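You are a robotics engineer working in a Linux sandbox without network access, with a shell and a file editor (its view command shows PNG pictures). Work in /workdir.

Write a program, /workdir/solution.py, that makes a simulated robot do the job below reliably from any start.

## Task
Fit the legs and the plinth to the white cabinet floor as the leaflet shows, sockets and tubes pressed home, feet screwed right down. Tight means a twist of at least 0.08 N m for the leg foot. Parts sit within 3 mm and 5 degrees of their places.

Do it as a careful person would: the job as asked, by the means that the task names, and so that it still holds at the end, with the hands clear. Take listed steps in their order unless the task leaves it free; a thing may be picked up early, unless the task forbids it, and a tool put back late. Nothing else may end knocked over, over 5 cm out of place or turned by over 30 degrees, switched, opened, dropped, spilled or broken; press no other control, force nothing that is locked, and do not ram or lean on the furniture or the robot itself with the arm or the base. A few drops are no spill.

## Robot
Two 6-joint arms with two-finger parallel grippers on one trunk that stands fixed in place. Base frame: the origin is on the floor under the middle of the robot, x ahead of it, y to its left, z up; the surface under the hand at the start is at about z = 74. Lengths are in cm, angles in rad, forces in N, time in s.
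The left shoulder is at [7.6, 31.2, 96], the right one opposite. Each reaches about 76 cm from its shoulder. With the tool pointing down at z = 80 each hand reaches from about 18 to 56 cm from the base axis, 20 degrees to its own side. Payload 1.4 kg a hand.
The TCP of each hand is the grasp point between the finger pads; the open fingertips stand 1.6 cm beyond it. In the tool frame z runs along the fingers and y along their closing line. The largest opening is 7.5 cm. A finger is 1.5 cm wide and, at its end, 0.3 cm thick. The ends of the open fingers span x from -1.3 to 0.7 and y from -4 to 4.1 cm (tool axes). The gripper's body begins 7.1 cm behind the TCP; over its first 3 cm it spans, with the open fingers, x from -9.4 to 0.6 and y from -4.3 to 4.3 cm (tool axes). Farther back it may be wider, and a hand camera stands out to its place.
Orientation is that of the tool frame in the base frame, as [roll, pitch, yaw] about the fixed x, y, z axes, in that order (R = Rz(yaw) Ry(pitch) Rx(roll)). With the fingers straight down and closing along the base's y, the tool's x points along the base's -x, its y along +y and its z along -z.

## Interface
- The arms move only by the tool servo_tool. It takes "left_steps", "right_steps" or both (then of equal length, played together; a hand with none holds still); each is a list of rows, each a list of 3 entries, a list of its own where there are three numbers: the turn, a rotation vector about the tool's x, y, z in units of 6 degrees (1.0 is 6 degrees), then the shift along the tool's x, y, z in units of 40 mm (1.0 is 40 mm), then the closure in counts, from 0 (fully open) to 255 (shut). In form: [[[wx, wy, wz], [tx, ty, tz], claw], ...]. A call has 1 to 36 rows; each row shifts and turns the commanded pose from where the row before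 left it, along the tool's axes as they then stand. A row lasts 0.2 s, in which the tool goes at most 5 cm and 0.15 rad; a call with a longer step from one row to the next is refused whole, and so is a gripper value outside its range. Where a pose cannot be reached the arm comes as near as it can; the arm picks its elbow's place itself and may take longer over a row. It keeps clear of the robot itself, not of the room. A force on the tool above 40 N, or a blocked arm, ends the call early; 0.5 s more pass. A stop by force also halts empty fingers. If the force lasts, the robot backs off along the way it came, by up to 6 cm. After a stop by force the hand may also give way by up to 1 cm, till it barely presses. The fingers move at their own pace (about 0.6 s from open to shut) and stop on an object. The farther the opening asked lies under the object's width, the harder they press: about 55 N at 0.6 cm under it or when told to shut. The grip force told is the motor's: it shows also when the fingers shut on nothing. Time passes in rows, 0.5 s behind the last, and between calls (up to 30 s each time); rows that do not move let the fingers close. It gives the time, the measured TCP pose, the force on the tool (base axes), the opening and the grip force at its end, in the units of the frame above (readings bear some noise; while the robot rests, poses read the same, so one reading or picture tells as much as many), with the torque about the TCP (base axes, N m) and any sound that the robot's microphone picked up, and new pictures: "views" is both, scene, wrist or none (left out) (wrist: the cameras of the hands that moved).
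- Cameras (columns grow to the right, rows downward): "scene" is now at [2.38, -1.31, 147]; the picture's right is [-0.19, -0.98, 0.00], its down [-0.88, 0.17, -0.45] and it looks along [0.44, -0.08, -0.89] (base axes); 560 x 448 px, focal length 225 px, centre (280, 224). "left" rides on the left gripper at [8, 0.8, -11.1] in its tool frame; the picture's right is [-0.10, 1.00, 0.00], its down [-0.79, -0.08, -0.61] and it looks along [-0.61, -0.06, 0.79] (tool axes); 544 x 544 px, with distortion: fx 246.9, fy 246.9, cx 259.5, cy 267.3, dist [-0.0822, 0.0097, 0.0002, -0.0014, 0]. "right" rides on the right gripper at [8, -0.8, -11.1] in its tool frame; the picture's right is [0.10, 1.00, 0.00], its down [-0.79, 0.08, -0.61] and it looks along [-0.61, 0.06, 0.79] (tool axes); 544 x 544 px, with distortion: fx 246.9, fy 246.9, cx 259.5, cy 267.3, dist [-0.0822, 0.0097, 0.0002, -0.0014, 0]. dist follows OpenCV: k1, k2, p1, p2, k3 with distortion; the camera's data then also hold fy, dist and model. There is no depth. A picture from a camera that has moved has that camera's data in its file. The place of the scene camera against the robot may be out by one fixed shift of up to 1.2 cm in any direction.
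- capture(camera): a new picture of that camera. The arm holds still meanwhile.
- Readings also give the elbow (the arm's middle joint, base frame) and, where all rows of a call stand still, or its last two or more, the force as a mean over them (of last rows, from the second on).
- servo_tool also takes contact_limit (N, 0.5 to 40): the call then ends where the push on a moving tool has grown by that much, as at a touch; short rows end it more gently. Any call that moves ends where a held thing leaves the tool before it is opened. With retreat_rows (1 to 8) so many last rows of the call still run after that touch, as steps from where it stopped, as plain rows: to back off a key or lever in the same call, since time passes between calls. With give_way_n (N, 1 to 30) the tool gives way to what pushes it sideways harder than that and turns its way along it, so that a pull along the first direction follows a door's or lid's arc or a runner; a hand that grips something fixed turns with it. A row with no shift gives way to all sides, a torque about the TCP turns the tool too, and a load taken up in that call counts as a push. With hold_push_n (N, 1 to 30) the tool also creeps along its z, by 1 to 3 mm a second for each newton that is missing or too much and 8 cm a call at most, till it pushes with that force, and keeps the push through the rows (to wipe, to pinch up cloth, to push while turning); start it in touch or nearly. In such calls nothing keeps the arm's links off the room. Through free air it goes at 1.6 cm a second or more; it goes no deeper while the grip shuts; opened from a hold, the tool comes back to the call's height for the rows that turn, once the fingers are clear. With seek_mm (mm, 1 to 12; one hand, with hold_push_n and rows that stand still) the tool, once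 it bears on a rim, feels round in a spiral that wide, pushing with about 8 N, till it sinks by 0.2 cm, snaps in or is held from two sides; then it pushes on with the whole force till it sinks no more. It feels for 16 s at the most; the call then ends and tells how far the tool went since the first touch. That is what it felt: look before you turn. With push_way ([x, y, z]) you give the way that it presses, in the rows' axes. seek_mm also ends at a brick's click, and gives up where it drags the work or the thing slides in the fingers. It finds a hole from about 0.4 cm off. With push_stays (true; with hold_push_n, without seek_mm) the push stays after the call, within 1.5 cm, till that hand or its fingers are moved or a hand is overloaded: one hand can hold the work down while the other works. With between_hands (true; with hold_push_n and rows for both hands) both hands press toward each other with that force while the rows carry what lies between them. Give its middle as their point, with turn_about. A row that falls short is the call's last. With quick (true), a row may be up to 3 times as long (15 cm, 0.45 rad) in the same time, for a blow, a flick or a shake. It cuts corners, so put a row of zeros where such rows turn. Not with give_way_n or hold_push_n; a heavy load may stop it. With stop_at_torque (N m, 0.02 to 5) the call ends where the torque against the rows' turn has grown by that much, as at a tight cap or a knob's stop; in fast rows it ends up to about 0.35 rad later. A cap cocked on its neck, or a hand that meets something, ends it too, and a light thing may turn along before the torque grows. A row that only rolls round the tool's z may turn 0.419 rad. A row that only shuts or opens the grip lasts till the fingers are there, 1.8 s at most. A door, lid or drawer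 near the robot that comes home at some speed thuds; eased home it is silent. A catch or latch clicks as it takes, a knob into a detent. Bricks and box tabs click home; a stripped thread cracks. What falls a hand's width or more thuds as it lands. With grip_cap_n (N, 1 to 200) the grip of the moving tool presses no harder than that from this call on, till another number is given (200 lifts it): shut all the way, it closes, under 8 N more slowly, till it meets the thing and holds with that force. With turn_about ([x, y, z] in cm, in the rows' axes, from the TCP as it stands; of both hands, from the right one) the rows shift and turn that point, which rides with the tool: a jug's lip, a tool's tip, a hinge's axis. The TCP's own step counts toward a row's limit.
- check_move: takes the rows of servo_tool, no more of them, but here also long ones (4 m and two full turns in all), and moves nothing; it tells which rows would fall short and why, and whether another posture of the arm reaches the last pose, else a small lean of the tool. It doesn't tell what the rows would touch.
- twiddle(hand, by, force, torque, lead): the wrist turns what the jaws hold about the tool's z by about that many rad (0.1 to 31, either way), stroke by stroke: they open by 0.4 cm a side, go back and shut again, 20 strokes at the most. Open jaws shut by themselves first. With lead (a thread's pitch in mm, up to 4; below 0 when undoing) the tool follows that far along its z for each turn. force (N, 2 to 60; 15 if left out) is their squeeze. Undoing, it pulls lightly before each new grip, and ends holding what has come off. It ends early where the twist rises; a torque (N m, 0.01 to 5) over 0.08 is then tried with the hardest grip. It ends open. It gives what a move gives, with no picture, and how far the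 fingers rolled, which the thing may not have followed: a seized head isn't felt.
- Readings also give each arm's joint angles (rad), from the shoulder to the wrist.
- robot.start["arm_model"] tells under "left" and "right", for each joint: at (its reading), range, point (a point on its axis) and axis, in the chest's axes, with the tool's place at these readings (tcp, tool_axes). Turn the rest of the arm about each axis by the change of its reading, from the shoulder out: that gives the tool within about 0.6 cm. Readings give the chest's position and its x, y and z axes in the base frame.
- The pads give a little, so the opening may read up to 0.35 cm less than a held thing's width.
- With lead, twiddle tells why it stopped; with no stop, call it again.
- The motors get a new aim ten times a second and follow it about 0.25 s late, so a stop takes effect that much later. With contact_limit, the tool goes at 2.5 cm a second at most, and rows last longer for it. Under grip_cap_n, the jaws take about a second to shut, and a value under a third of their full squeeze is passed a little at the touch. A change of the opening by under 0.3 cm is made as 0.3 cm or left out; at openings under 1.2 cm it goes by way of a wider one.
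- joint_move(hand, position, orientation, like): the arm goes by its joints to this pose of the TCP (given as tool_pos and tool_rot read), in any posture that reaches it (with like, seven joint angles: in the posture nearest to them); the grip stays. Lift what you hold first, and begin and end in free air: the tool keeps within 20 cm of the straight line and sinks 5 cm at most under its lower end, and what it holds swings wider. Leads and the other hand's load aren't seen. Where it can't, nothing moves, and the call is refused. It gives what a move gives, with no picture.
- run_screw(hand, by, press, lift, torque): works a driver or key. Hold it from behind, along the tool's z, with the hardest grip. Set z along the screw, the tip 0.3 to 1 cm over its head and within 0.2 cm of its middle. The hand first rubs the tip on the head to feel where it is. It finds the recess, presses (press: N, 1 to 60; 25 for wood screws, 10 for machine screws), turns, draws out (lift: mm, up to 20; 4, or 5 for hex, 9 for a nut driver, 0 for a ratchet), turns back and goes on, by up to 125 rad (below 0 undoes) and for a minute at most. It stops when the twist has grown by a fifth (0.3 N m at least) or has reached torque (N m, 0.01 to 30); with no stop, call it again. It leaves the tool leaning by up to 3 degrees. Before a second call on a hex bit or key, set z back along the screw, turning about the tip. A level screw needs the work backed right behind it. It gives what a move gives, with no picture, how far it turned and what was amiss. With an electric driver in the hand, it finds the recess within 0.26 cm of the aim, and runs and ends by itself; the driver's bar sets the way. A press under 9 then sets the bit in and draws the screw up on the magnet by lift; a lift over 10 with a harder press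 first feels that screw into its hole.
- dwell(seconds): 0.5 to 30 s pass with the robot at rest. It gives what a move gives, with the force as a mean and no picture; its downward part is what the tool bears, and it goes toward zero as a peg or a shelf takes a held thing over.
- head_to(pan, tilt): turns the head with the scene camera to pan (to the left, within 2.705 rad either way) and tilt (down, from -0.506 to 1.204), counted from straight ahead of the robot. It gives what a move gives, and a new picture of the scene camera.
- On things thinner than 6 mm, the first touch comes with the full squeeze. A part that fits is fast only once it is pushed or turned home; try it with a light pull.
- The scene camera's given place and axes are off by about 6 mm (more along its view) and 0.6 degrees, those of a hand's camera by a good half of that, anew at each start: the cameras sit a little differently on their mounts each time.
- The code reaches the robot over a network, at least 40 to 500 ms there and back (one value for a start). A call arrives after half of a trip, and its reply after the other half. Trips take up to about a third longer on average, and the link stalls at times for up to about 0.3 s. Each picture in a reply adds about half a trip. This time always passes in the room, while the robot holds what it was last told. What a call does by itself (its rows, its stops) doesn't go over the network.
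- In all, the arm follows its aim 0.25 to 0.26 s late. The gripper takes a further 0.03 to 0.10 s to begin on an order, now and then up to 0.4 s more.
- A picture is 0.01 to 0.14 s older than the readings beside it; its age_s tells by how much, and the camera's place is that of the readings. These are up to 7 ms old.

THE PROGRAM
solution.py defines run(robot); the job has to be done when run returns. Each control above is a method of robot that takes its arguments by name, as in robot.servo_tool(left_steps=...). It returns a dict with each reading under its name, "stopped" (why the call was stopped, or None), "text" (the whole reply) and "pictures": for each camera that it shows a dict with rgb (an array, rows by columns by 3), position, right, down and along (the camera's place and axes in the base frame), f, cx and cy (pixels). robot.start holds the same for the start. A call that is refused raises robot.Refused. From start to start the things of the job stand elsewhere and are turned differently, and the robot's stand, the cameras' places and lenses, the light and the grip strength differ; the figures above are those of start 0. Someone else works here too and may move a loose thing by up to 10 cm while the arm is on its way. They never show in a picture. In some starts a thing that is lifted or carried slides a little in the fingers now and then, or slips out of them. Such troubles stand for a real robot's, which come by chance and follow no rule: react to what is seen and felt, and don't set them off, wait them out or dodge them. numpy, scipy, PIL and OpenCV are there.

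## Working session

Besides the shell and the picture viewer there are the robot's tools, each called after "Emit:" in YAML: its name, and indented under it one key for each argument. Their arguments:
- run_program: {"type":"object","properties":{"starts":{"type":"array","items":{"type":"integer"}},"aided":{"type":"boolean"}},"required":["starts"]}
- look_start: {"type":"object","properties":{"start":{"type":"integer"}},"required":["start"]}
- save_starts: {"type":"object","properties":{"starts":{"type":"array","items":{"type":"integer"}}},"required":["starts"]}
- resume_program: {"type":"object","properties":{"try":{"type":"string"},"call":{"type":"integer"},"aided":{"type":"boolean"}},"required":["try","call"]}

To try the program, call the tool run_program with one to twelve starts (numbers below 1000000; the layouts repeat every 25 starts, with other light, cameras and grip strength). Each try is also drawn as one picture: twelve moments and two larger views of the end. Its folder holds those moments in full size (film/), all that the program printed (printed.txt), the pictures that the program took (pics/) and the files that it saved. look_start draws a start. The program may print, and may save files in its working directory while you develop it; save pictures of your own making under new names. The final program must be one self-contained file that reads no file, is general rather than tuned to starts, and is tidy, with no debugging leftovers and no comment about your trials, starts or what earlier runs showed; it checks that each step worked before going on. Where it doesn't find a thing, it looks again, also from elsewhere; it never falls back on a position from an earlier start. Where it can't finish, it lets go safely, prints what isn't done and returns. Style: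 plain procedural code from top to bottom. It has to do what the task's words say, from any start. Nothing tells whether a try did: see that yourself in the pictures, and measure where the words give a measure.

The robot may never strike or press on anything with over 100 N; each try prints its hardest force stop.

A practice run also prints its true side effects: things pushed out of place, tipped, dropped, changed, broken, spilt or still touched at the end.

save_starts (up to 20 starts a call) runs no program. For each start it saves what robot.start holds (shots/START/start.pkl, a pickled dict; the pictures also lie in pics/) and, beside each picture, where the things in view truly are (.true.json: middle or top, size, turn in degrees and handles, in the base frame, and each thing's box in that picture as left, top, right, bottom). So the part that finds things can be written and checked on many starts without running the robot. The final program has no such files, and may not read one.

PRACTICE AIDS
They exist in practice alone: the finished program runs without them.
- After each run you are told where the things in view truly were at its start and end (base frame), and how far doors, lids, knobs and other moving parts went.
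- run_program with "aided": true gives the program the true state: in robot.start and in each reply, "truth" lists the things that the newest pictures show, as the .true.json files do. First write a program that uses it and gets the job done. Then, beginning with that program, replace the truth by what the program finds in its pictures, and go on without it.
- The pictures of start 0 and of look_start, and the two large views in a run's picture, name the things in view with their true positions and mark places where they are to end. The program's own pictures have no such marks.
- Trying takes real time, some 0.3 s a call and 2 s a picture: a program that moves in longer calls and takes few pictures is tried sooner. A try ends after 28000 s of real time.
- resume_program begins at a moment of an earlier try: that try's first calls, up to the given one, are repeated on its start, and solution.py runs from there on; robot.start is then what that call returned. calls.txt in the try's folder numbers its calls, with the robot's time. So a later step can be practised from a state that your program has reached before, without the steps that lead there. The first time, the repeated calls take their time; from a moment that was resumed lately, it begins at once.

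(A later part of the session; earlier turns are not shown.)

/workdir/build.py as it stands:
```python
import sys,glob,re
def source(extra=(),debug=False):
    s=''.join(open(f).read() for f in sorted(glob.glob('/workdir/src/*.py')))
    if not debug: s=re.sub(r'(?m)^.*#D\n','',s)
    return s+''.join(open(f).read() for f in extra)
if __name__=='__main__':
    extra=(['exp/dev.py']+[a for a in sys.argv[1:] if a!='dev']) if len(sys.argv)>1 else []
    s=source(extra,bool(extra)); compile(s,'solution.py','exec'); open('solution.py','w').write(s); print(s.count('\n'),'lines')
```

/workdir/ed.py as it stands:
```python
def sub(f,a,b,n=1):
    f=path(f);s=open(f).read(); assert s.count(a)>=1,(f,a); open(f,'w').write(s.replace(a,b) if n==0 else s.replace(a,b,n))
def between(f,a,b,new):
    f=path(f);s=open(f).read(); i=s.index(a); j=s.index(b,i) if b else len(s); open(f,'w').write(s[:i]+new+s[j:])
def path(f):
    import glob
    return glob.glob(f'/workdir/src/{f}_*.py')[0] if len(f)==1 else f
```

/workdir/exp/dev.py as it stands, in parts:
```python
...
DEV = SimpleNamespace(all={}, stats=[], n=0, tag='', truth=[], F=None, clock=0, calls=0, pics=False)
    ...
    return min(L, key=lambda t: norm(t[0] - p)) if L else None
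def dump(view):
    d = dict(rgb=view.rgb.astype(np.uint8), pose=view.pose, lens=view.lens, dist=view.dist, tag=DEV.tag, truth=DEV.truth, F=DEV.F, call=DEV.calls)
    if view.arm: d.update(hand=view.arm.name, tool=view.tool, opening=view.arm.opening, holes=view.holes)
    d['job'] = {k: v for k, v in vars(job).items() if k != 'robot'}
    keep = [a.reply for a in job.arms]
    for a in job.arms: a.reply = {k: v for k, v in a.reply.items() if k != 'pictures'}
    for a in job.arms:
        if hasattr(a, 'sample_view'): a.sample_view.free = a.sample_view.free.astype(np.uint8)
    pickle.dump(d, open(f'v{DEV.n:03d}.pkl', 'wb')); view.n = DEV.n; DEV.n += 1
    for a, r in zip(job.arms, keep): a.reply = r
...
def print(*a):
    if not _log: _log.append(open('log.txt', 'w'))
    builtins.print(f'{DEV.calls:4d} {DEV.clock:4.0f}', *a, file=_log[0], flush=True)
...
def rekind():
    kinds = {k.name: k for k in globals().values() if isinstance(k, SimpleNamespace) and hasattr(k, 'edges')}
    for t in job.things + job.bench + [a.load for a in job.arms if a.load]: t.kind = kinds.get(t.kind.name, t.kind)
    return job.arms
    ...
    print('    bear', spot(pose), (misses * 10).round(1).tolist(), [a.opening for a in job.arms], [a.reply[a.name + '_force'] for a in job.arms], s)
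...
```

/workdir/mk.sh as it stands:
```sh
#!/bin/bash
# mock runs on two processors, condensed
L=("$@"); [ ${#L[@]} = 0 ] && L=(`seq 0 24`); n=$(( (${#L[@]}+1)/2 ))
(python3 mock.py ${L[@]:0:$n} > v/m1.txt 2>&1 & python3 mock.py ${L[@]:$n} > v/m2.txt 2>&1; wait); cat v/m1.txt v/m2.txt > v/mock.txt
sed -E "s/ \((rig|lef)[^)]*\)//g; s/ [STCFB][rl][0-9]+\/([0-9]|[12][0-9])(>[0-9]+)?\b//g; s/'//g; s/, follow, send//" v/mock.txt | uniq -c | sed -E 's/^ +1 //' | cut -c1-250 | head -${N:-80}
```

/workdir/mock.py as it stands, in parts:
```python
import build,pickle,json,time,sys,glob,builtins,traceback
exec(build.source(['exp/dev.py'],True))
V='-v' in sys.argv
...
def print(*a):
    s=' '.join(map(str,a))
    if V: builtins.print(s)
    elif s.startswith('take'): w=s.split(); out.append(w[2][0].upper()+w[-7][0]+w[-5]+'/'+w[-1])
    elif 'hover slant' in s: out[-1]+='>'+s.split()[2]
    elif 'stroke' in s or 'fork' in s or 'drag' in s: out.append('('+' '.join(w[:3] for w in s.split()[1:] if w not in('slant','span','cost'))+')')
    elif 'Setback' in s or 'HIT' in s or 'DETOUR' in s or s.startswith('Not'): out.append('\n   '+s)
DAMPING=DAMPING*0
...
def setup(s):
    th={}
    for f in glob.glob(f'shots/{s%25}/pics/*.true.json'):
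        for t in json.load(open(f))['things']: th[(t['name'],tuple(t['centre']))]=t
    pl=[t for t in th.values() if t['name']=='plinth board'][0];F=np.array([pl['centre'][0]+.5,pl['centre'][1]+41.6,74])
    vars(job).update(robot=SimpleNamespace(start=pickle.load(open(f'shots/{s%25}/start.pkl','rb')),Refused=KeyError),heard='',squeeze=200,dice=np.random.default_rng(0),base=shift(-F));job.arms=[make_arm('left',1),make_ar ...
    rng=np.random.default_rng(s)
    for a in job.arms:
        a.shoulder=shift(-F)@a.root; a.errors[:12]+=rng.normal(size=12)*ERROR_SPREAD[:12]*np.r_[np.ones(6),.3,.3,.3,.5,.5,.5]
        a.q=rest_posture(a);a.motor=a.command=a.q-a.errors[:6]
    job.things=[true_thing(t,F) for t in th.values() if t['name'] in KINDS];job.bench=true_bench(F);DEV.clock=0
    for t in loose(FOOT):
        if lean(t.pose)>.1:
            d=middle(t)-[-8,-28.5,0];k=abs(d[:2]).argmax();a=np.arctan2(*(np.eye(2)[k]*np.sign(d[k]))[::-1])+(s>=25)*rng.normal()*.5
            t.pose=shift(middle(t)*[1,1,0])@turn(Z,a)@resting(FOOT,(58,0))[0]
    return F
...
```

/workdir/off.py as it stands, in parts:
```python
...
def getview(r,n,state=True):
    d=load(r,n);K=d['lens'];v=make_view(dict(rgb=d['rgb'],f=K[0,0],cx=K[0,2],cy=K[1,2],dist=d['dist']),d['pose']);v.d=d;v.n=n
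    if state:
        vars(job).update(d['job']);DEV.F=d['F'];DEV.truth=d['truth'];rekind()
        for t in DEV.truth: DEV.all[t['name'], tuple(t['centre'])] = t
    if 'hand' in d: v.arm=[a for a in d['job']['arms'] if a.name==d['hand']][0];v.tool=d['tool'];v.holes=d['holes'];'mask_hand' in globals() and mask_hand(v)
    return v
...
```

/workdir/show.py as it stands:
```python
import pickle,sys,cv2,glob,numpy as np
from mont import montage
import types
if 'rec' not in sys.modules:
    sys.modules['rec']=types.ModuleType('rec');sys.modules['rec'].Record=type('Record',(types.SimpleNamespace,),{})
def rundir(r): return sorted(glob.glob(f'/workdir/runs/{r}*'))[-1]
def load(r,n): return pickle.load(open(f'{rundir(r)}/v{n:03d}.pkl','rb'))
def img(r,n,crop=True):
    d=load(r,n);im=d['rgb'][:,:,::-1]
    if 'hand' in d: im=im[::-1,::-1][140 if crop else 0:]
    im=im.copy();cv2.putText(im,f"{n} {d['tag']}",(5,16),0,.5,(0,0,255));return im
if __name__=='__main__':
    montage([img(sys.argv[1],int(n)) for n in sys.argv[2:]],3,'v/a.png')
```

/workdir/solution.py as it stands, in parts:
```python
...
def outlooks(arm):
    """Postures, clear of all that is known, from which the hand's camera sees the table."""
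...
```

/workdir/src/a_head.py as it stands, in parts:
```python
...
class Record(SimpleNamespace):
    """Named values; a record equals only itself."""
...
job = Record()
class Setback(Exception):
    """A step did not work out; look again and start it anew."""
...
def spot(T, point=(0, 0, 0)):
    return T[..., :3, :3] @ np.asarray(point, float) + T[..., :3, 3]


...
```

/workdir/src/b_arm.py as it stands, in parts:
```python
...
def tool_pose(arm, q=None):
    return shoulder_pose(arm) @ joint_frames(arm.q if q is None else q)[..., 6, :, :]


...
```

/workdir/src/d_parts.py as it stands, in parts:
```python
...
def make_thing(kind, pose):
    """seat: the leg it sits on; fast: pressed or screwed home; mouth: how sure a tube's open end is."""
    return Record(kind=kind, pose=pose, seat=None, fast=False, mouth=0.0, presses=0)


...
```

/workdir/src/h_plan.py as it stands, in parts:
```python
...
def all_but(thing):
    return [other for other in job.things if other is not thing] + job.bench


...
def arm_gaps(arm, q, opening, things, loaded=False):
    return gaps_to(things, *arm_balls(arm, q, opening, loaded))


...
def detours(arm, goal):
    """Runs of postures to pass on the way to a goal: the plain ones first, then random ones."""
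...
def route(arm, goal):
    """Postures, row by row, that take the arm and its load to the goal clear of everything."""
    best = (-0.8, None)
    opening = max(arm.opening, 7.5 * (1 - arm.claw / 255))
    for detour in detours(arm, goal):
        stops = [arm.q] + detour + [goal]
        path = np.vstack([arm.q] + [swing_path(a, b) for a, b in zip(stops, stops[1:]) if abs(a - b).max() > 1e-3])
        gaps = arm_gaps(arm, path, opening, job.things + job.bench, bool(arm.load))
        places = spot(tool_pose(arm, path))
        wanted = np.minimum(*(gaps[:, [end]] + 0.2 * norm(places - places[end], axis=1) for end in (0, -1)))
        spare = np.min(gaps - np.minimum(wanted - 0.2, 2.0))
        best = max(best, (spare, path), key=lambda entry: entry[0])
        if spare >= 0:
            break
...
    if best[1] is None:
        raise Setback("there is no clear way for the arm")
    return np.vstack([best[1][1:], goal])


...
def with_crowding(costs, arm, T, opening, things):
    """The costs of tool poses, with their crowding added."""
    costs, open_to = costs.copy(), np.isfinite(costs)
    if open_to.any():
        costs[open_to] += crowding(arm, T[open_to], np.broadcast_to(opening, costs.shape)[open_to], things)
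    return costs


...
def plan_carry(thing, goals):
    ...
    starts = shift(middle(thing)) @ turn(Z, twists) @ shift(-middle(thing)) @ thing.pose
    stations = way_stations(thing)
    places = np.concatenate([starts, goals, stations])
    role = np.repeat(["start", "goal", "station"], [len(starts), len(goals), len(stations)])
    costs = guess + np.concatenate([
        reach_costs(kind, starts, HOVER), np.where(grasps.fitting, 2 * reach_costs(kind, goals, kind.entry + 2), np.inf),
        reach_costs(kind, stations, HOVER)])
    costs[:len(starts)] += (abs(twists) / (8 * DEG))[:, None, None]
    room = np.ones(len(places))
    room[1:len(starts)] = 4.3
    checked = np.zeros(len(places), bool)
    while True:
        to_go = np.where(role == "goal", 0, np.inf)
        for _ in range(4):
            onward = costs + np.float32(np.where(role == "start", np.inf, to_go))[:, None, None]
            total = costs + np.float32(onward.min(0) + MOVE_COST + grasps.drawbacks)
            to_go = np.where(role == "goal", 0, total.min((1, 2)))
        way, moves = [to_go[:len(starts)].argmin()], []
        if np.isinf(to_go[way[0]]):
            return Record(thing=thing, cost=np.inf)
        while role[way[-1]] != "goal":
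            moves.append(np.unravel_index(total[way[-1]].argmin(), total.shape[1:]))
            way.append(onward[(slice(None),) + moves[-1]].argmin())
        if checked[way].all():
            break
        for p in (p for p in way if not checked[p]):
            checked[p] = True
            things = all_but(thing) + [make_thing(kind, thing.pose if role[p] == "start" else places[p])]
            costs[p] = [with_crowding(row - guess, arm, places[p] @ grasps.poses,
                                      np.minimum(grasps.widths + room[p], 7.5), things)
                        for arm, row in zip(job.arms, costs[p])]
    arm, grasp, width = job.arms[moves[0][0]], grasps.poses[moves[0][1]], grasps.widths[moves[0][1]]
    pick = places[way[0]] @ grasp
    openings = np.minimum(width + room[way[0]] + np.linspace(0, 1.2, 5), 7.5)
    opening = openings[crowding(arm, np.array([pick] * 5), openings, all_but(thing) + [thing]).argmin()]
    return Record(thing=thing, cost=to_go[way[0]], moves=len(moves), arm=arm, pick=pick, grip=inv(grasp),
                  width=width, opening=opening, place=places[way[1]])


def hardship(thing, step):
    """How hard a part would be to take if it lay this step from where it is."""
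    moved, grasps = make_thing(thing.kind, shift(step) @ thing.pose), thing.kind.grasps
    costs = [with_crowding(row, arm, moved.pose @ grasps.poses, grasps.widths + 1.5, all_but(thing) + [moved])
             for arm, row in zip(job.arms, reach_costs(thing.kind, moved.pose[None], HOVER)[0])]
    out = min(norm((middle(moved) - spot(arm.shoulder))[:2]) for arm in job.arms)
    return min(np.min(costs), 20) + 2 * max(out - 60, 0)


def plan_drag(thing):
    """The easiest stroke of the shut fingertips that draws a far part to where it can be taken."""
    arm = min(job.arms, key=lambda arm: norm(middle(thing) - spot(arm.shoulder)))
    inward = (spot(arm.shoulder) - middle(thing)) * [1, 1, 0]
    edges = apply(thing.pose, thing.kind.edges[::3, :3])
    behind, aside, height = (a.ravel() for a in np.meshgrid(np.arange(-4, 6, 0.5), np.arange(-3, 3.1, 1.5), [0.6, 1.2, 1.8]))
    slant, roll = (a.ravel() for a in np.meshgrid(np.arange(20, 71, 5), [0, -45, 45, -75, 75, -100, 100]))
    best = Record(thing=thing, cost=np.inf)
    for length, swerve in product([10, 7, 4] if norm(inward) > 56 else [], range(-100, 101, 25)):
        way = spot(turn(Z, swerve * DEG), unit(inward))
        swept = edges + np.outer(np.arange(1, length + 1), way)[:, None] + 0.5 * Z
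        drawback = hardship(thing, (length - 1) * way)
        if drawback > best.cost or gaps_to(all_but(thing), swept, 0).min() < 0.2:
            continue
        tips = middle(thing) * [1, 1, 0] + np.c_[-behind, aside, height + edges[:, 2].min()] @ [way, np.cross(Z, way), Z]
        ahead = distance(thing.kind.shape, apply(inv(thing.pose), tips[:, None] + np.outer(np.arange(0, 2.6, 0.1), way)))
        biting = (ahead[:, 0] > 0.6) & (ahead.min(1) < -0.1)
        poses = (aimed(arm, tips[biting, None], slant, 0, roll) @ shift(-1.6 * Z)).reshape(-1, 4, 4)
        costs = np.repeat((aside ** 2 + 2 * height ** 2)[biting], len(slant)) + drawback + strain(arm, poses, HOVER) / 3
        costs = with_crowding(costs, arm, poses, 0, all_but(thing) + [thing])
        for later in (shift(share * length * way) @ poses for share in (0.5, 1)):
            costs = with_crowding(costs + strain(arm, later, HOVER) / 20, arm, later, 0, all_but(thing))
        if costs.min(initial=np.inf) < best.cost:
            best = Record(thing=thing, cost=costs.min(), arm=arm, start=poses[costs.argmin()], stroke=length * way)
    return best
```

```bash
cd /workdir
cat > t.py <<'E'
from ed import *
sub('mock.py',"squeeze=200,","squeeze=200,dice=np.random.default_rng(0),")
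sub('h','''    if best[1] is None:
        raise Setback("there is no clear''','''    route_note(arm, goal, detour, best, opening)  #D
    if best[1] is None:
        raise Setback("there is no clear''')
open('exp/dev.py','a').write('''def route_note(arm, goal, detour, best, opening):
    if len(detour) > 2:
        th = job.things + job.bench; s = ''
        if best[1] is not None:
            g = arm_gaps(arm, best[1], opening, th, bool(arm.load)); p = spot(tool_pose(arm, best[1]))
            w = np.minimum(*(g[:, [e]] + 0.2 * norm(p - p[e], axis=1) for e in (0, -1))); d = g - np.minimum(w - .2, 2); i, j = np.unravel_index(d.argmin(), d.shape)
            s = '%s gap %.1f at %d/%d' % (th[i].kind.name, g[i, j], j, len(p))
        print('  DETOUR', arm.name, '%.1f' % best[0], s, spot(tool_pose(arm)).round(), spot(tool_pose(arm, goal)).round(), arm.q.round(1), goal.round(1))
''')
sub('mock.py',"'HIT' in s","'HIT' in s or 'DETOUR' in s")
E
python3 t.py; N=50 ./mk.sh 0 1 2 4 5 7
```

```text
0 [ 49.5 -14. ]  
     DETOUR left -0.5 leg tube gap 0.6 at 2/42 [-9. -0.  7.] [-29.  76.  29.] [-1.1  0.9 -0.3  0.3  0.8 -0.8] [ 1.2  0.2 -0.2  1.3  0.   0. ]>0 
     DETOUR right -0.0 leg tube gap 0.6 at 1/30 [  5. -11.  11.] [-29. -46.  30.] [ 0.2  0.9 -0.6  1.2 -0.  -1.6] [-1.2  0.2 -0.2  1.3  0.   0. ]>45 20s/1284
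1 [44.5  1. ]  
   HIT leg tube -1.4 [set_part, bring, take]>50 
     DETOUR left 0.0 leg tube gap 2.0 at 1/36 [ -8. -10.  11.] [10. 21.  6.] [-0.6  1.  -0.2  0.7 -0.9 -1.7] [-0.3  0.8 -0.   0.4  0.6 -0.9] 
     DETOUR left 0.2 leg socket gap 1.9 at 44/45 [10. 21.  6.] [-9. 10. 14.] [-0.3  0.8 -0.   0.4  0.6 -0.9] [-1.   0.4  0.6  0.5  0.9  1.6]>50 
     DETOUR right 0.1 plinth clip gap 1.7 at 35/37 [-25. -62.  30.] [-18. -24.   6.] [-1.2  0.2 -0.2  1.3  0.   0. ] [ 0.7  0.2  1.   0.6 -0.8  1.8] 
     DETOUR right 0.1 block gap 1.5 at 1/35 [-18. -24.   6.] [  5. -11.  14.] [ 0.7  0.2  1.   0.6 -0.8  1.8] [ 0.3  0.4  0.3  0.1  0.3 -0.3]>45 18s/1279
2 [49.5 -4. ]  
     DETOUR left 0.0 leg tube gap 1.7 at 1/45 [15. 26.  6.] [ -9. -11.  12.] [-0.2  1.2 -0.9  0.8  0.6 -0.8] [-1.2  1.2 -0.8  1.   0.9  1.8]>50 (pli cli [19 -8. 2.] [ 0. -10 0.] 40 18) 21s/1327
4 [44.5 -9. ] [4, 4, 2, 3] 
     DETOUR left -0.0 leg tube gap 1.1 at 1/29 [  5. -10.  11.] [ 9. 31.  9.] [-0.9  1.2 -1.   0.5  0.  -0.1] [-0.3  1.1 -0.7  1.3  0.2  1.3]>10 
     DETOUR left -0.0 leg tube gap 1.1 at 1/41 [ 5. 10. 11.] [-5. 39. 10.] [-0.5  1.1 -0.8  1.3 -0.2 -1.8] [ 0.1  0.2  0.6  0.5 -0.4  1. ]>30 
     10    Setback with leg foot 4: there is no leg foot that can be taken 
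   Not done: leg foot 4, plinth board 1 15s/956
5 [44.5 -9. ]  
     DETOUR right 0.1 robots trunk gap 1.7 at 2/36 [-16.  25.   7.] [  5. -11.   7.] [ 1.2  1.  -0.6  1.2  0.  -1.9] [ 0.3  0.9 -0.3  1.   0.  -1.2]>0 
     DETOUR left 0.1 robots trunk gap 1.8 at 35/38 [-0. 40.  6.] [-9. 10. 12.] [ 0.4  0.9 -0.   1.  -0.6 -1.2] [-1.   0.3  0.6 -0.   0.7 -0.7]>55 
     DETOUR left 0.2 robots trunk gap 1.3 at 0/39 [-9. 11. 12.] [-25.  69.  30.] [-1.   0.3  0.6 -0.   0.7 -0.7] [ 1.2  0.2 -0.2  1.3  0.   0. ]>5 19s/1311
7 [ 54.5 -14. ]  (leg tub [20 24. 2.] [-8 7. 0.] 50 36) (leg tub [26 34. 2.] [ 0. -4. 0.] 50 65) (leg tub [26 30. 2.] [-0 -4. 0.] 60 68) (leg tub [26 26. 2.] [-0 -4. 0.] 65 74) (leg tub [26 22. 2.] [-0 -4. 0.] 60 78) (leg tub [26 18. 2.] [ 1. 10. 0.]
     10    Setback with leg tube 4: there is no leg tube that can be taken 
   Not done: leg tube 4, plinth clip 1, plinth clip 2, leg foot 1, leg foot 2, leg foot 3, leg foot 4, plinth board 1 33s/510
```

```bash
cd /workdir; cat > t.py <<'E'
from ed import *
sub('h','    for detour in detours(arm, goal):','    for count, detour in enumerate(detours(arm, goal)):')
sub('h','        if spare >= 0:\n','        if best[0] >= (0 if count < 7 else -0.5):\n')
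sub('h','best = (-0.8, None)','best = (-0.9, None)')
sub('h','''            things = all_but(thing) + [make_thing(kind, thing.pose if role[p] == "start" else places[p])]
            costs[p] = [with_crowding(row - guess, arm, places[p] @ grasps.poses,
                                      np.minimum(grasps.widths + room[p], 7.5), things)
                        for arm, row in zip(job.arms, costs[p])]
''','''            costs[p] -= guess
            stages = [(grasps.widths + 1, make_thing(kind, places[p]))] + [(7.5, thing)] * int(0 < p < len(starts))
            for opening, itself in stages:
                costs[p] = [with_crowding(row, arm, places[p] @ grasps.poses, opening, all_but(thing) + [itself])
                            for arm, row in zip(job.arms, costs[p])]
''')
sub('h','''    room = np.ones(len(places))
    room[1:len(starts)] = 4.3
''','')
sub('h','openings = np.minimum(width + room[way[0]] + np.linspace(0, 1.2, 5), 7.5)','openings = np.full(5, 7.5) if way[0] else width + np.linspace(2.2, 1, 5)')
sub('h','return min(np.min(costs), 20) + 2 * max(out - 60, 0)','return min(np.min(costs), 20) + 0.2 * max(out - 60, 0) ** 2')
sub('h','''    best = Record(thing=thing, cost=np.inf)
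    for length''','''    best, now = Record(thing=thing, cost=np.inf), hardship(thing, 0 * Z)
    for length''')
sub('h','''        drawback = hardship(thing, (length - 1) * way)
        if drawback > best.cost or gaps''','''        drawback = 30 + hardship(thing, (length - 1) * way) - now
        if drawback > min(best.cost, 25) or gaps''')
E
python3 t.py; N=100 ./mk.sh | grep -v DETOUR; grep -c DETOUR v/mock.txt
```

```text
0 [ 49.5 -14. ]  
1 [44.5  1. ]  
2 [49.5 -4. ]  (pli cli [19 -8. 2.] [ 0. -10 0.] 40 18) 22s/1326
3 [ 44.5 -14. ]  18s/1242
4 [44.5 -9. ] [4, 4, 2, 3] 
     10    Setback with leg foot 4: there is no leg foot that can be taken 
   Not done: leg foot 4, plinth board 1 14s/954
5 [44.5 -9. ]  18s/1304
6 [ 44.5 -14. ]  19s/1313
7 [ 54.5 -14. ]  (leg tub [20 24. 2.] [-8 7. 0.] 50 16) (leg tub [26 34. 2.] [-7 -7. 0.] 70 37) (leg tub [19 28. 2.] [-1 -2. 0.] 50 12) (pli cli [ 20. -36 2.] [-2 4. 0.] 55 105) (pli cli [ 18. -32 2.] [-8 6. 0.] 40 11) 29s/1411
8 [44.5 -4. ]  20s/1385
9 [ 39.5 -14. ]  17s/1261
10 [39.5  1. ]  18s/1350
11 [49.5 -4. ]  18s/1353
12 [ 39.5 -19. ] [4, 4, 2, 3] 
     10    Setback with leg foot 4: there is no leg foot that can be taken 
   Not done: leg foot 4, plinth board 1 15s/1040
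13 [ 39.5 -14. ]  
   HIT plinth clip -0.3 [bring, take, land]>0 Fr35/121 
   HIT robots trunk -0.3 [set_part, bring, take, land, send] 
   HIT robots trunk -0.3 [set_part, bring, take] 
14 [ 49.5 -14. ] [4, 4, 2, 3] 
     10    Setback with leg foot 4: there is no leg foot that can be taken 
   Not done: leg foot 4, plinth board 1 16s/1044
15 [44.5 -4. ]  19s/1307
16 [ 54.5 -14. ]  (leg tub [18 35. 2.] [-1 1. 0.] 50 30) (pli cli [ 23. -25 2.] [-1 -3. 0.] 50 4) 22s/1285
17 [ 49.5 -14. ]  18s/1270
18 [49.5  1. ]  17s/1275
19 [ 54.5 -14. ]  (leg tub [26 42. 2.] [-6 8. 0.] 65 30) (pli cli [ 25. -24 2.] [-2 10. 0.] 50 35) (pli cli [ 23. -14 2.] [-5 5. 0.] 50 24) 22s/1332
20 [49.5 -9. ]  (pli cli [ 19. -17 2.] [ -2. -10 0.] 35 17) 25s/1343
21 [ 44.5 -14. ]  21s/1356
22 [ 39.5 -14. ] [4, 4, 2, 3] 
     10    Setback with leg foot 4: there is no leg foot that can be taken 
   Not done: leg foot 4, plinth board 1 16s/1063
23 [ 44.5 -14. ]  19s/1318
24 [49.5 -9. ]  (pli cli [ 15. -48 2.] [-9 -4. 0.] 30 20) 21s/1291
4
```

```bash
cd /workdir; df -h . | tail -1; du -sh runs; du -sh runs/022_start3 runs/022_start3/pics; ls -la runs/023_start3/v060.pkl; cat > t.py <<'E'
from ed import *
sub('exp/dev.py',"pickle.dump(d, open(f'v{DEV.n:03d}.pkl', 'wb'));","Light(open(f'v{DEV.n:03d}.pkl', 'wb')).dump(d);")
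sub('exp/dev.py',"def dump(view):","""class Light(pickle.Pickler):
    def reducer_override(s, o):
        if isinstance(o, Record) and hasattr(o, 'edges') and o.name != 'table': return Record, (), dict(name=o.name)
        return NotImplemented
def dump(view):""")
open('exp/dev.py','a').write('''_run = run
def run(robot):
    try: _run(robot)
    except Exception: print(__import__('traceback').format_exc()[-1500:])
''')
E
python3 t.py; python3 build.py dev; python3 -m pyflakes solution.py 2>&1 | head; cat > t.py <<'E'
from off import *
v=getview('022_start3',20)
import io
job.robot=None
for a in job.arms: a.shunned=[]
job.dice=np.random.default_rng(0)
t0=time.time();print([len(outlooks(a)) for a in job.arms],time.time()-t0)
import os; os.chdir('/tmp'); dump(v); print(os.path.getsize('/tmp/v000.pkl')); d=pickle.load(open('/tmp/v000.pkl','rb')); vars(job).update(d['job']); rekind(); print(job.things[0].kind.height)
E
python3 t.py
```

```text
/dev/vda        252G  5.8G   76G   8% /
3.7G	runs
353M	runs/022_start3
-rw-r--r-- 1 agent agent 2923030 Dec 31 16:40 runs/023_start3/v060.pkl
2322 lines
python3.13: No module named pyflakes
[2083, 1897] 0.05679583549499512
1873829
9.8
```

Emit:
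run_program:
  starts: [0,1,2,3,4,5,7,9,11,13,16,19]
  aided: true

```text
start 0: the simulator could not run this start; take another

start 1: the simulator could not run this start; take another

start 2: the program ran to its end; ended at 2263 s after 635 calls; force stops 1, the hardest at 40 N; side effects: none; picture: runs/024_start2/film.png
truly, at the start (base frame, cm): plinth clip middle [68.7, -12.0, 75.7], turned -175.0 degrees; plinth clip middle [66.3, -35.9, 75.7], turned -105.0 degrees; plinth board middle [49.0, -45.6, 78.9], turned -180.0 degrees; leg socket middle [34.6, 23.5, 75.6], turned -11.0 degrees; leg tube middle [53.9, 21.8, 75.6], turned 87.0 degrees; leg foot middle [49.1, -53.1, 75.7], turned 129.0 degrees; leg socket middle [46.4, 38.5, 75.6], turned 142.0 degrees; leg tube middle [66.4, 23.5, 75.6], turned 41.0 degrees; leg foot middle [56.6, -26.5, 75.7], turned -152.0 degrees; leg socket middle [46.9, 16.3, 75.6], turned -14.0 degrees; leg tube middle [60.6, 32.2, 75.6], turned 134.0 degrees; leg foot middle [28.9, -33.8, 75.7], turned 60.0 degrees; leg socket middle [43.3, 28.1, 75.6], turned 3.0 degrees; leg tube middle [65.5, 46.1, 75.6], turned 40.0 degrees; leg foot middle [53.3, -39.3, 75.7], turned -98.0 degrees; cabinet floor middle [49.5, -4.0, 74.9], turned -90.0 degrees
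truly, at the end (base frame, cm): plinth clip middle [54.4, 7.1, 79.7], turned 34.0 degrees; plinth clip middle [55.3, -14.4, 79.7], turned -87.0 degrees; plinth board middle [68.8, 0.7, 76.0], turned -81.0 degrees; leg socket middle [54.6, -14.5, 76.5], turned -90.0 degrees; leg tube middle [54.6, -14.5, 80.4], turned -116.0 degrees; leg foot middle [40.9, 6.5, 84.2], turned 13.0 degrees; leg socket middle [54.7, 6.5, 76.5], turned -90.0 degrees; leg tube middle [40.9, -14.5, 80.4], turned -165.0 degrees; leg foot middle [54.7, 6.5, 84.2], turned -126.0 degrees; leg socket middle [41.0, 6.5, 76.5], turned -90.0 degrees; leg tube middle [40.9, 6.5, 80.4], turned 170.0 degrees; leg foot middle [40.9, -14.5, 84.2], turned 48.0 degrees; leg socket middle [40.9, -14.5, 76.5], turned -90.0 degrees; leg tube middle [54.7, 6.5, 80.4], turned -135.0 degrees; leg foot middle [54.6, -14.5, 84.2], turned 94.0 degrees

start 3: the program ran to its end; ended at 2533 s after 594 calls; force stops 1, the hardest at 50 N; side effects: unit foot1 on the floor; picture: runs/024_start3/film.png
truly, at the start (base frame, cm): plinth clip middle [54.0, -37.7, 75.7], turned 24.0 degrees; plinth clip middle [61.5, -47.1, 75.7], turned -69.0 degrees; plinth board middle [44.0, -55.6, 78.9], turned -180.0 degrees; leg socket middle [30.3, 10.0, 75.6], turned 58.0 degrees; leg tube middle [62.8, 10.0, 75.6], turned 45.0 degrees; leg foot middle [48.5, -47.2, 75.7], turned -168.0 degrees; leg socket middle [30.4, 19.7, 75.6], turned -94.0 degrees; leg tube middle [54.0, 9.6, 75.6], turned -73.0 degrees; leg foot middle [26.7, -41.8, 75.7], turned -33.0 degrees; leg socket middle [45.6, 13.5, 75.6], turned 176.0 degrees; leg tube middle [57.0, 19.7, 75.6], turned 150.0 degrees; leg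 foot middle [26.9, -35.1, 75.7], turned 170.0 degrees; leg socket middle [41.1, 24.2, 75.6], turned 96.0 degrees; leg tube middle [43.7, 35.2, 75.6], turned -57.0 degrees; leg foot middle [52.5, -64.9, 75.7], turned -64.0 degrees; cabinet floor middle [44.5, -14.0, 74.9], turned -90.0 degrees
truly, at the end (base frame, cm): plinth clip middle [50.4, -24.3, 79.7], turned -69.0 degrees; plinth clip middle [50.5, -3.6, 79.7], turned -93.0 degrees; plinth board middle [44.0, -55.6, 78.9], turned -180.0 degrees; leg socket middle [49.8, -24.5, 76.5], turned 0.0 degrees; leg tube middle [36.0, -3.5, 80.4], turned 54.0 degrees; leg foot middle [49.8, -24.5, 84.2], turned -67.0 degrees; leg socket middle [36.1, -24.5, 76.5], turned -90.0 degrees; leg tube middle [49.8, -3.5, 80.5], turned -150.0 degrees; leg foot middle [-45.2, -125.9, 1.7], turned 53.0 degrees; leg socket middle [36.0, -3.5, 76.4], turned -180.0 degrees; leg tube middle [36.1, -24.6, 80.5], turned -92.0 degrees; leg foot middle [36.1, -24.6, 84.2], turned 30.0 degrees; leg socket middle [49.8, -3.5, 76.5], turned -90.0 degrees; leg tube middle [49.8, -24.5, 80.4], turned 136.0 degrees; leg foot middle [49.9, -3.5, 84.2], turned -38.0 degrees

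start 4: the simulator could not run this start; take another

start 5: the simulator could not run this start; take another

start 7: the program ran to its end; ended at 1826 s after 449 calls; force stops 0; side effects: none; picture: runs/024_start7/film.png
truly, at the start (base frame, cm): plinth clip middle [55.3, -69.0, 75.7], turned 0.0 degrees; plinth clip middle [74.2, -49.5, 75.7], turned -155.0 degrees; plinth board middle [54.0, -55.6, 78.9], turned -180.0 degrees; leg socket middle [38.0, 13.6, 75.6], turned 56.0 degrees; leg tube middle [74.5, 10.4, 75.6], turned -141.0 degrees; leg foot middle [61.0, -42.5, 75.7], turned 86.0 degrees; leg socket middle [45.7, 30.8, 75.6], turned -40.0 degrees; leg tube middle [63.6, 10.8, 75.6], turned 154.0 degrees; leg foot middle [38.3, -33.3, 75.7], turned -8.0 degrees; leg socket middle [48.1, 9.1, 75.6], turned -107.0 degrees; leg tube middle [80.6, 20.4, 75.6], turned 112.0 degrees; leg foot middle [36.5, -17.1, 75.7], turned -10.0 degrees; leg socket middle [47.2, 20.3, 75.6], turned -93.0 degrees; leg tube middle [56.5, 29.7, 75.6], turned 178.0 degrees; leg foot middle [36.1, -47.5, 75.7], turned -141.0 degrees
truly, at the end (base frame, cm): plinth clip middle [55.3, -69.0, 75.7], turned 0.0 degrees; plinth clip middle [74.2, -49.5, 75.7], turned -155.0 degrees; plinth board middle [54.0, -55.6, 78.9], turned -180.0 degrees; leg socket middle [59.7, -24.5, 76.5], turned 0.0 degrees; leg tube middle [75.6, 13.0, 75.6], turned 91.0 degrees; leg foot middle [61.0, -42.5, 75.7], turned 86.0 degrees; leg socket middle [45.9, -3.5, 76.5], turned 90.0 degrees; leg tube middle [59.7, -3.5, 80.4], turned 160.0 degrees; leg foot middle [38.3, -33.3, 75.7], turned -8.0 degrees; leg socket middle [59.7, -3.4, 76.4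], turned -90.0 degrees; leg tube middle [80.6, 20.4, 75.6], turned 112.0 degrees; leg foot middle [36.5, -17.1, 75.7], turned -10.0 degrees; leg socket middle [46.0, -24.5, 76.5], turned -90.0 degrees; leg tube middle [59.7, -24.5, 80.4], turned -115.0 degrees; leg foot middle [36.1, -47.5, 75.7], turned -141.0 degrees

start 9: the program ran to its end; ended at 1296 s after 454 calls; force stops 0; side effects: none; picture: runs/024_start9/film.png
truly, at the start (base frame, cm): plinth clip middle [65.4, -40.3, 75.7], turned 51.0 degrees; plinth clip middle [44.6, -41.8, 75.7], turned 25.0 degrees; plinth board middle [39.0, -55.6, 78.9], turned -180.0 degrees; leg socket middle [28.3, 13.4, 75.6], turned -162.0 degrees; leg tube middle [51.8, 9.6, 78.2], turned -71.0 degrees; leg foot middle [34.5, -32.7, 75.7], turned 150.0 degrees; leg socket middle [28.0, 26.4, 75.6], turned 20.0 degrees; leg tube middle [47.8, 15.1, 78.2], turned -90.0 degrees; leg foot middle [35.4, -46.4, 76.5], turned -90.0 degrees; leg socket middle [37.7, 9.9, 75.6], turned 56.0 degrees; leg tube middle [48.1, 24.1, 75.6], turned -116.0 degrees; leg foot middle [22.1, -30.9, 75.7], turned 22.0 degrees; leg socket middle [38.8, 26.2, 75.6], turned -65.0 degrees; leg tube middle [34.5, 36.4, 75.6], turned -42.0 degrees; leg foot middle [27.6, -46.4, 76.5], turned -90.0 degrees; cabinet floor middle [39.5, -14.0, 74.9], turned -90.0 degrees
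truly, at the end (base frame, cm): plinth clip middle [65.4, -40.3, 75.7], turned 51.0 degrees; plinth clip middle [44.6, -41.8, 75.7], turned 25.0 degrees; plinth board middle [39.0, -55.6, 78.9], turned -180.0 degrees; leg socket middle [44.7, -24.5, 76.5], turned 0.0 degrees; leg tube middle [44.7, -24.5, 80.4], turned -81.0 degrees; leg foot middle [34.5, -32.7, 75.7], turned 150.0 degrees; leg socket middle [31.0, -3.5, 76.4], turned 0.0 degrees; leg tube middle [44.7, -3.5, 80.4], turned 87.0 degrees; leg foot middle [35.4, -46.4, 76.5], turned -90.0 degrees; leg socket middle [44.7, -3.5, 76.4], turned 180.0 degrees; leg tube middle [31.0, -3.5, 80.4], turned -158.0 degrees; leg foot middle [22.1, -30.9, 75.7], turned 22.0 degrees; leg socket middle [31.0, -24.5, 76.4], turned 180.0 degrees; leg tube middle [31.0, -24.5, 80.4], turned 105.0 degrees; leg foot middle [27.6, -46.4, 76.5], turned -90.0 degrees

start 11: the program ran to its end; ended at 1087 s after 337 calls; force stops 11, the hardest at 51 N; side effects: none; picture: runs/024_start11/film.png
truly, at the start (base frame, cm): plinth clip middle [56.5, -36.4, 75.7], turned 70.0 degrees; plinth clip middle [32.0, -29.4, 75.7], turned 28.0 degrees; plinth board middle [49.0, -45.6, 78.9], turned -180.0 degrees; leg socket middle [39.9, 25.9, 75.6], turned -52.0 degrees; leg tube middle [77.6, 21.1, 75.6], turned -9.0 degrees; leg foot middle [45.4, -28.6, 76.5], turned -90.0 degrees; leg socket middle [43.3, 42.8, 75.6], turned -140.0 degrees; leg tube middle [62.9, 21.1, 75.6], turned 125.0 degrees; leg foot middle [32.0, -38.2, 75.7], turned 61.0 degrees; leg socket middle [44.9, 16.4, 75.6], turned 16.0 degrees; leg tube middle [63.1, 31.3, 75.6], turned 113.0 degrees; leg foot middle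 [29.3, -12.4, 75.7], turned 157.0 degrees; leg socket middle [52.8, 35.4, 75.6], turned 112.0 degrees; leg tube middle [67.0, 42.3, 75.6], turned 148.0 degrees; leg foot middle [32.0, -21.6, 75.7], turned -76.0 degrees; cabinet floor middle [49.5, -4.0, 74.9], turned -90.0 degrees
truly, at the end (base frame, cm): plinth clip middle [56.5, -36.4, 75.7], turned 70.0 degrees; plinth clip middle [32.0, -29.4, 75.7], turned 28.0 degrees; plinth board middle [49.0, -45.6, 78.9], turned -180.0 degrees; leg socket middle [41.1, -14.5, 76.4], turned -180.0 degrees; leg tube middle [77.7, 19.0, 75.6], turned -85.0 degrees; leg foot middle [45.4, -28.6, 76.5], turned -90.0 degrees; leg socket middle [41.0, 6.5, 76.5], turned -180.0 degrees; leg tube middle [62.9, 21.1, 75.6], turned 38.0 degrees; leg foot middle [32.0, -38.2, 75.7], turned 61.0 degrees; leg socket middle [54.8, -14.5, 76.5], turned 0.0 degrees; leg tube middle [62.3, 30.8, 75.6], turned 34.0 degrees; leg foot middle [29.3, -12.4, 75.7], turned 157.0 degrees; leg socket middle [54.7, 6.5, 76.4], turned -90.0 degrees; leg tube middle [67.0, 42.3, 75.6], turned 148.0 degrees; leg foot middle [32.0, -21.6, 75.7], turned -76.0 degrees; leaflet middle [77.8, -7.3, 87.3], turned -89.0 degrees

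start 13: the program ran to its end; ended at 605 s after 194 calls; force stops 0; side effects: none; picture: runs/024_start13/film.png
truly, at the start (base frame, cm): plinth clip middle [48.2, -39.0, 75.7], turned 35.0 degrees; plinth clip middle [55.7, -47.3, 75.7], turned -112.0 degrees; plinth board middle [39.0, -55.6, 78.9], turned -180.0 degrees; leg socket middle [23.8, 8.8, 75.6], turned -20.0 degrees; leg tube middle [48.2, 9.6, 75.6], turned 174.0 degrees; leg foot middle [21.7, -28.6, 75.7], turned 171.0 degrees; leg socket middle [29.7, 33.1, 75.6], turned -32.0 degrees; leg tube middle [49.9, 14.9, 78.2], turned -95.0 degrees; leg foot middle [41.3, -46.2, 75.7], turned 19.0 degrees; leg socket middle [37.4, 11.4, 75.6], turned -160.0 degrees; leg tube middle [44.9, 21.5, 75.6], turned 18.0 degrees; leg foot middle [21.3, -35.4, 75.7], turned -160.0 degrees; leg socket middle [28.8, 20.9, 75.6], turned 151.0 degrees; leg tube middle [52.6, 34.3, 75.6], turned 60.0 degrees; leg foot middle [25.3, -62.3, 75.7], turned 9.0 degrees; cabinet floor middle [39.5, -14.0, 74.9], turned -90.0 degrees
truly, at the end (base frame, cm): plinth clip middle [48.2, -39.0, 75.7], turned 35.0 degrees; plinth clip middle [55.7, -47.3, 75.7], turned -112.0 degrees; plinth board middle [39.0, -55.6, 78.9], turned -180.0 degrees; leg socket middle [44.7, -24.5, 76.5], turned -90.0 degrees; leg tube middle [48.2, 9.6, 75.6], turned 174.0 degrees; leg foot middle [21.7, -28.6, 75.7], turned 171.0 degrees; leg socket middle [31.0, -3.5, 76.5], turned -90.0 degrees; leg tube middle [44.7, -24.5, 80.4], turned -83.0 degrees; leg foot middle [41.3, -46.2, 75.7], turned 19.0 degrees; leg socket middle [31.0, -24.5, 76.4], turned 0.0 degrees; leg tube middle [44.7, -3.5, 80.4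], turned -75.0 degrees; leg foot middle [21.3, -35.4, 75.7], turned -160.0 degrees; leg tube middle [30.9, -24.5, 80.5], turned 107.0 degrees; leg foot middle [25.3, -62.3, 75.7], turned 9.0 degrees; cabinet floor middle [39.5, -14.0, 74.9], turned -90.0 degrees; leaflet middle [69.2, -11.4, 87.3], turned -83.0 degrees

start 16: the program ran to its end; ended at 878 s after 238 calls; force stops 0; side effects: none; picture: runs/024_start16/film.png
truly, at the start (base frame, cm): plinth clip middle [57.7, -36.9, 75.7], turned 148.0 degrees; plinth clip middle [77.2, -39.4, 75.7], turned -82.0 degrees; plinth board middle [54.0, -55.6, 78.9], turned -180.0 degrees; leg socket middle [42.4, 10.3, 75.6], turned 149.0 degrees; leg tube middle [69.7, 7.6, 75.6], turned -18.0 degrees; leg foot middle [50.4, -38.6, 76.5], turned -90.0 degrees; leg socket middle [40.5, 22.5, 75.6], turned -159.0 degrees; leg tube middle [72.3, 21.2, 75.6], turned 78.0 degrees; leg foot middle [36.0, -12.4, 75.7], turned -106.0 degrees; leg socket middle [57.6, 6.9, 75.6], turned -120.0 degrees; leg tube middle [54.7, 19.5, 75.6], turned -167.0 degrees; leg foot middle [36.5, -35.5, 75.7], turned -171.0 degrees; leg socket middle [49.4, 27.5, 75.6], turned 176.0 degrees; leg tube middle [55.8, 32.4, 75.6], turned 113.0 degrees; leg foot middle [56.0, -48.1, 75.7], turned 108.0 degrees
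truly, at the end (base frame, cm): plinth clip middle [57.7, -36.9, 75.7], turned 148.0 degrees; plinth clip middle [77.2, -39.4, 75.7], turned -82.0 degrees; plinth board middle [54.0, -55.6, 78.9], turned -180.0 degrees; leg socket middle [59.7, -24.5, 76.5], turned 90.0 degrees; leg tube middle [59.7, -24.5, 80.4], turned -113.0 degrees; leg foot middle [50.4, -38.6, 76.5], turned -90.0 degrees; leg socket middle [46.0, -24.5, 76.5], turned -180.0 degrees; leg tube middle [59.7, -3.5, 80.4], turned 156.0 degrees; leg foot middle [36.0, -12.4, 75.7], turned -106.0 degrees; leg socket middle [46.0, -3.5, 76.5], turned -180.0 degrees; leg tube middle [54.7, 19.5, 75.6], turned -167.0 degrees; leg foot middle [36.5, -35.5, 75.7], turned -171.0 degrees; leg socket middle [59.7, -3.5, 76.5], turned 90.0 degrees; leg tube middle [55.9, 32.4, 75.6], turned 114.0 degrees; leg foot middle [56.0, -48.1, 75.7], turned 108.0 degrees

start 19: the program ran to its end; ended at 2297 s after 580 calls; force stops 0; side effects: none; picture: runs/024_start19/film.png
truly, at the start (base frame, cm): plinth clip middle [65.6, -37.7, 75.7], turned 1.0 degrees; plinth clip middle [79.5, -37.9, 75.7], turned 46.0 degrees; plinth board middle [54.0, -55.6, 78.9], turned -180.0 degrees; leg socket middle [40.3, 10.9, 75.6], turned -122.0 degrees; leg tube middle [69.9, 6.6, 75.6], turned 141.0 degrees; leg foot middle [51.3, -32.8, 75.7], turned -2.0 degrees; leg socket middle [42.3, 30.2, 75.6], turned -156.0 degrees; leg tube middle [62.0, 16.6, 78.2], turned -90.0 degrees; leg foot middle [34.0, -12.1, 75.7], turned -115.0 degrees; leg socket middle [53.5, 9.1, 75.6], turned 66.0 degrees; leg tube middle [61.1, 28.9, 75.6], turned -79.0 degrees; leg foot middle [34.3, -32.6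, 75.7], turned 134.0 degrees; leg socket middle [53.4, 21.4, 75.6], turned 69.0 degrees; leg tube middle [80.5, 28.1, 75.6], turned 48.0 degrees; leg foot middle [35.2, -44.8, 75.7], turned 90.0 degrees
truly, at the end (base frame, cm): plinth clip middle [65.6, -37.7, 75.7], turned 1.0 degrees; plinth clip middle [79.5, -37.9, 75.7], turned 46.0 degrees; plinth board middle [54.0, -55.6, 78.9], turned -180.0 degrees; leg socket middle [59.6, -24.6, 76.4], turned -180.0 degrees; leg tube middle [59.6, -3.6, 80.4], turned 142.0 degrees; leg foot middle [51.3, -32.8, 75.7], turned -2.0 degrees; leg socket middle [45.9, -3.6, 76.5], turned -180.0 degrees; leg tube middle [84.4, 21.7, 75.6], turned 134.0 degrees; leg foot middle [34.0, -12.1, 75.7], turned -115.0 degrees; leg socket middle [45.9, -24.6, 76.4], turned 0.0 degrees; leg tube middle [59.6, -24.6, 80.4], turned -178.0 degrees; leg foot middle [34.3, -32.6, 75.7], turned 134.0 degrees; leg socket middle [59.6, -3.6, 76.5], turned 90.0 degrees; leg tube middle [45.9, -24.6, 80.4], turned -133.0 degrees; leg foot middle [35.2, -44.8, 75.7], turned 90.0 degrees
```

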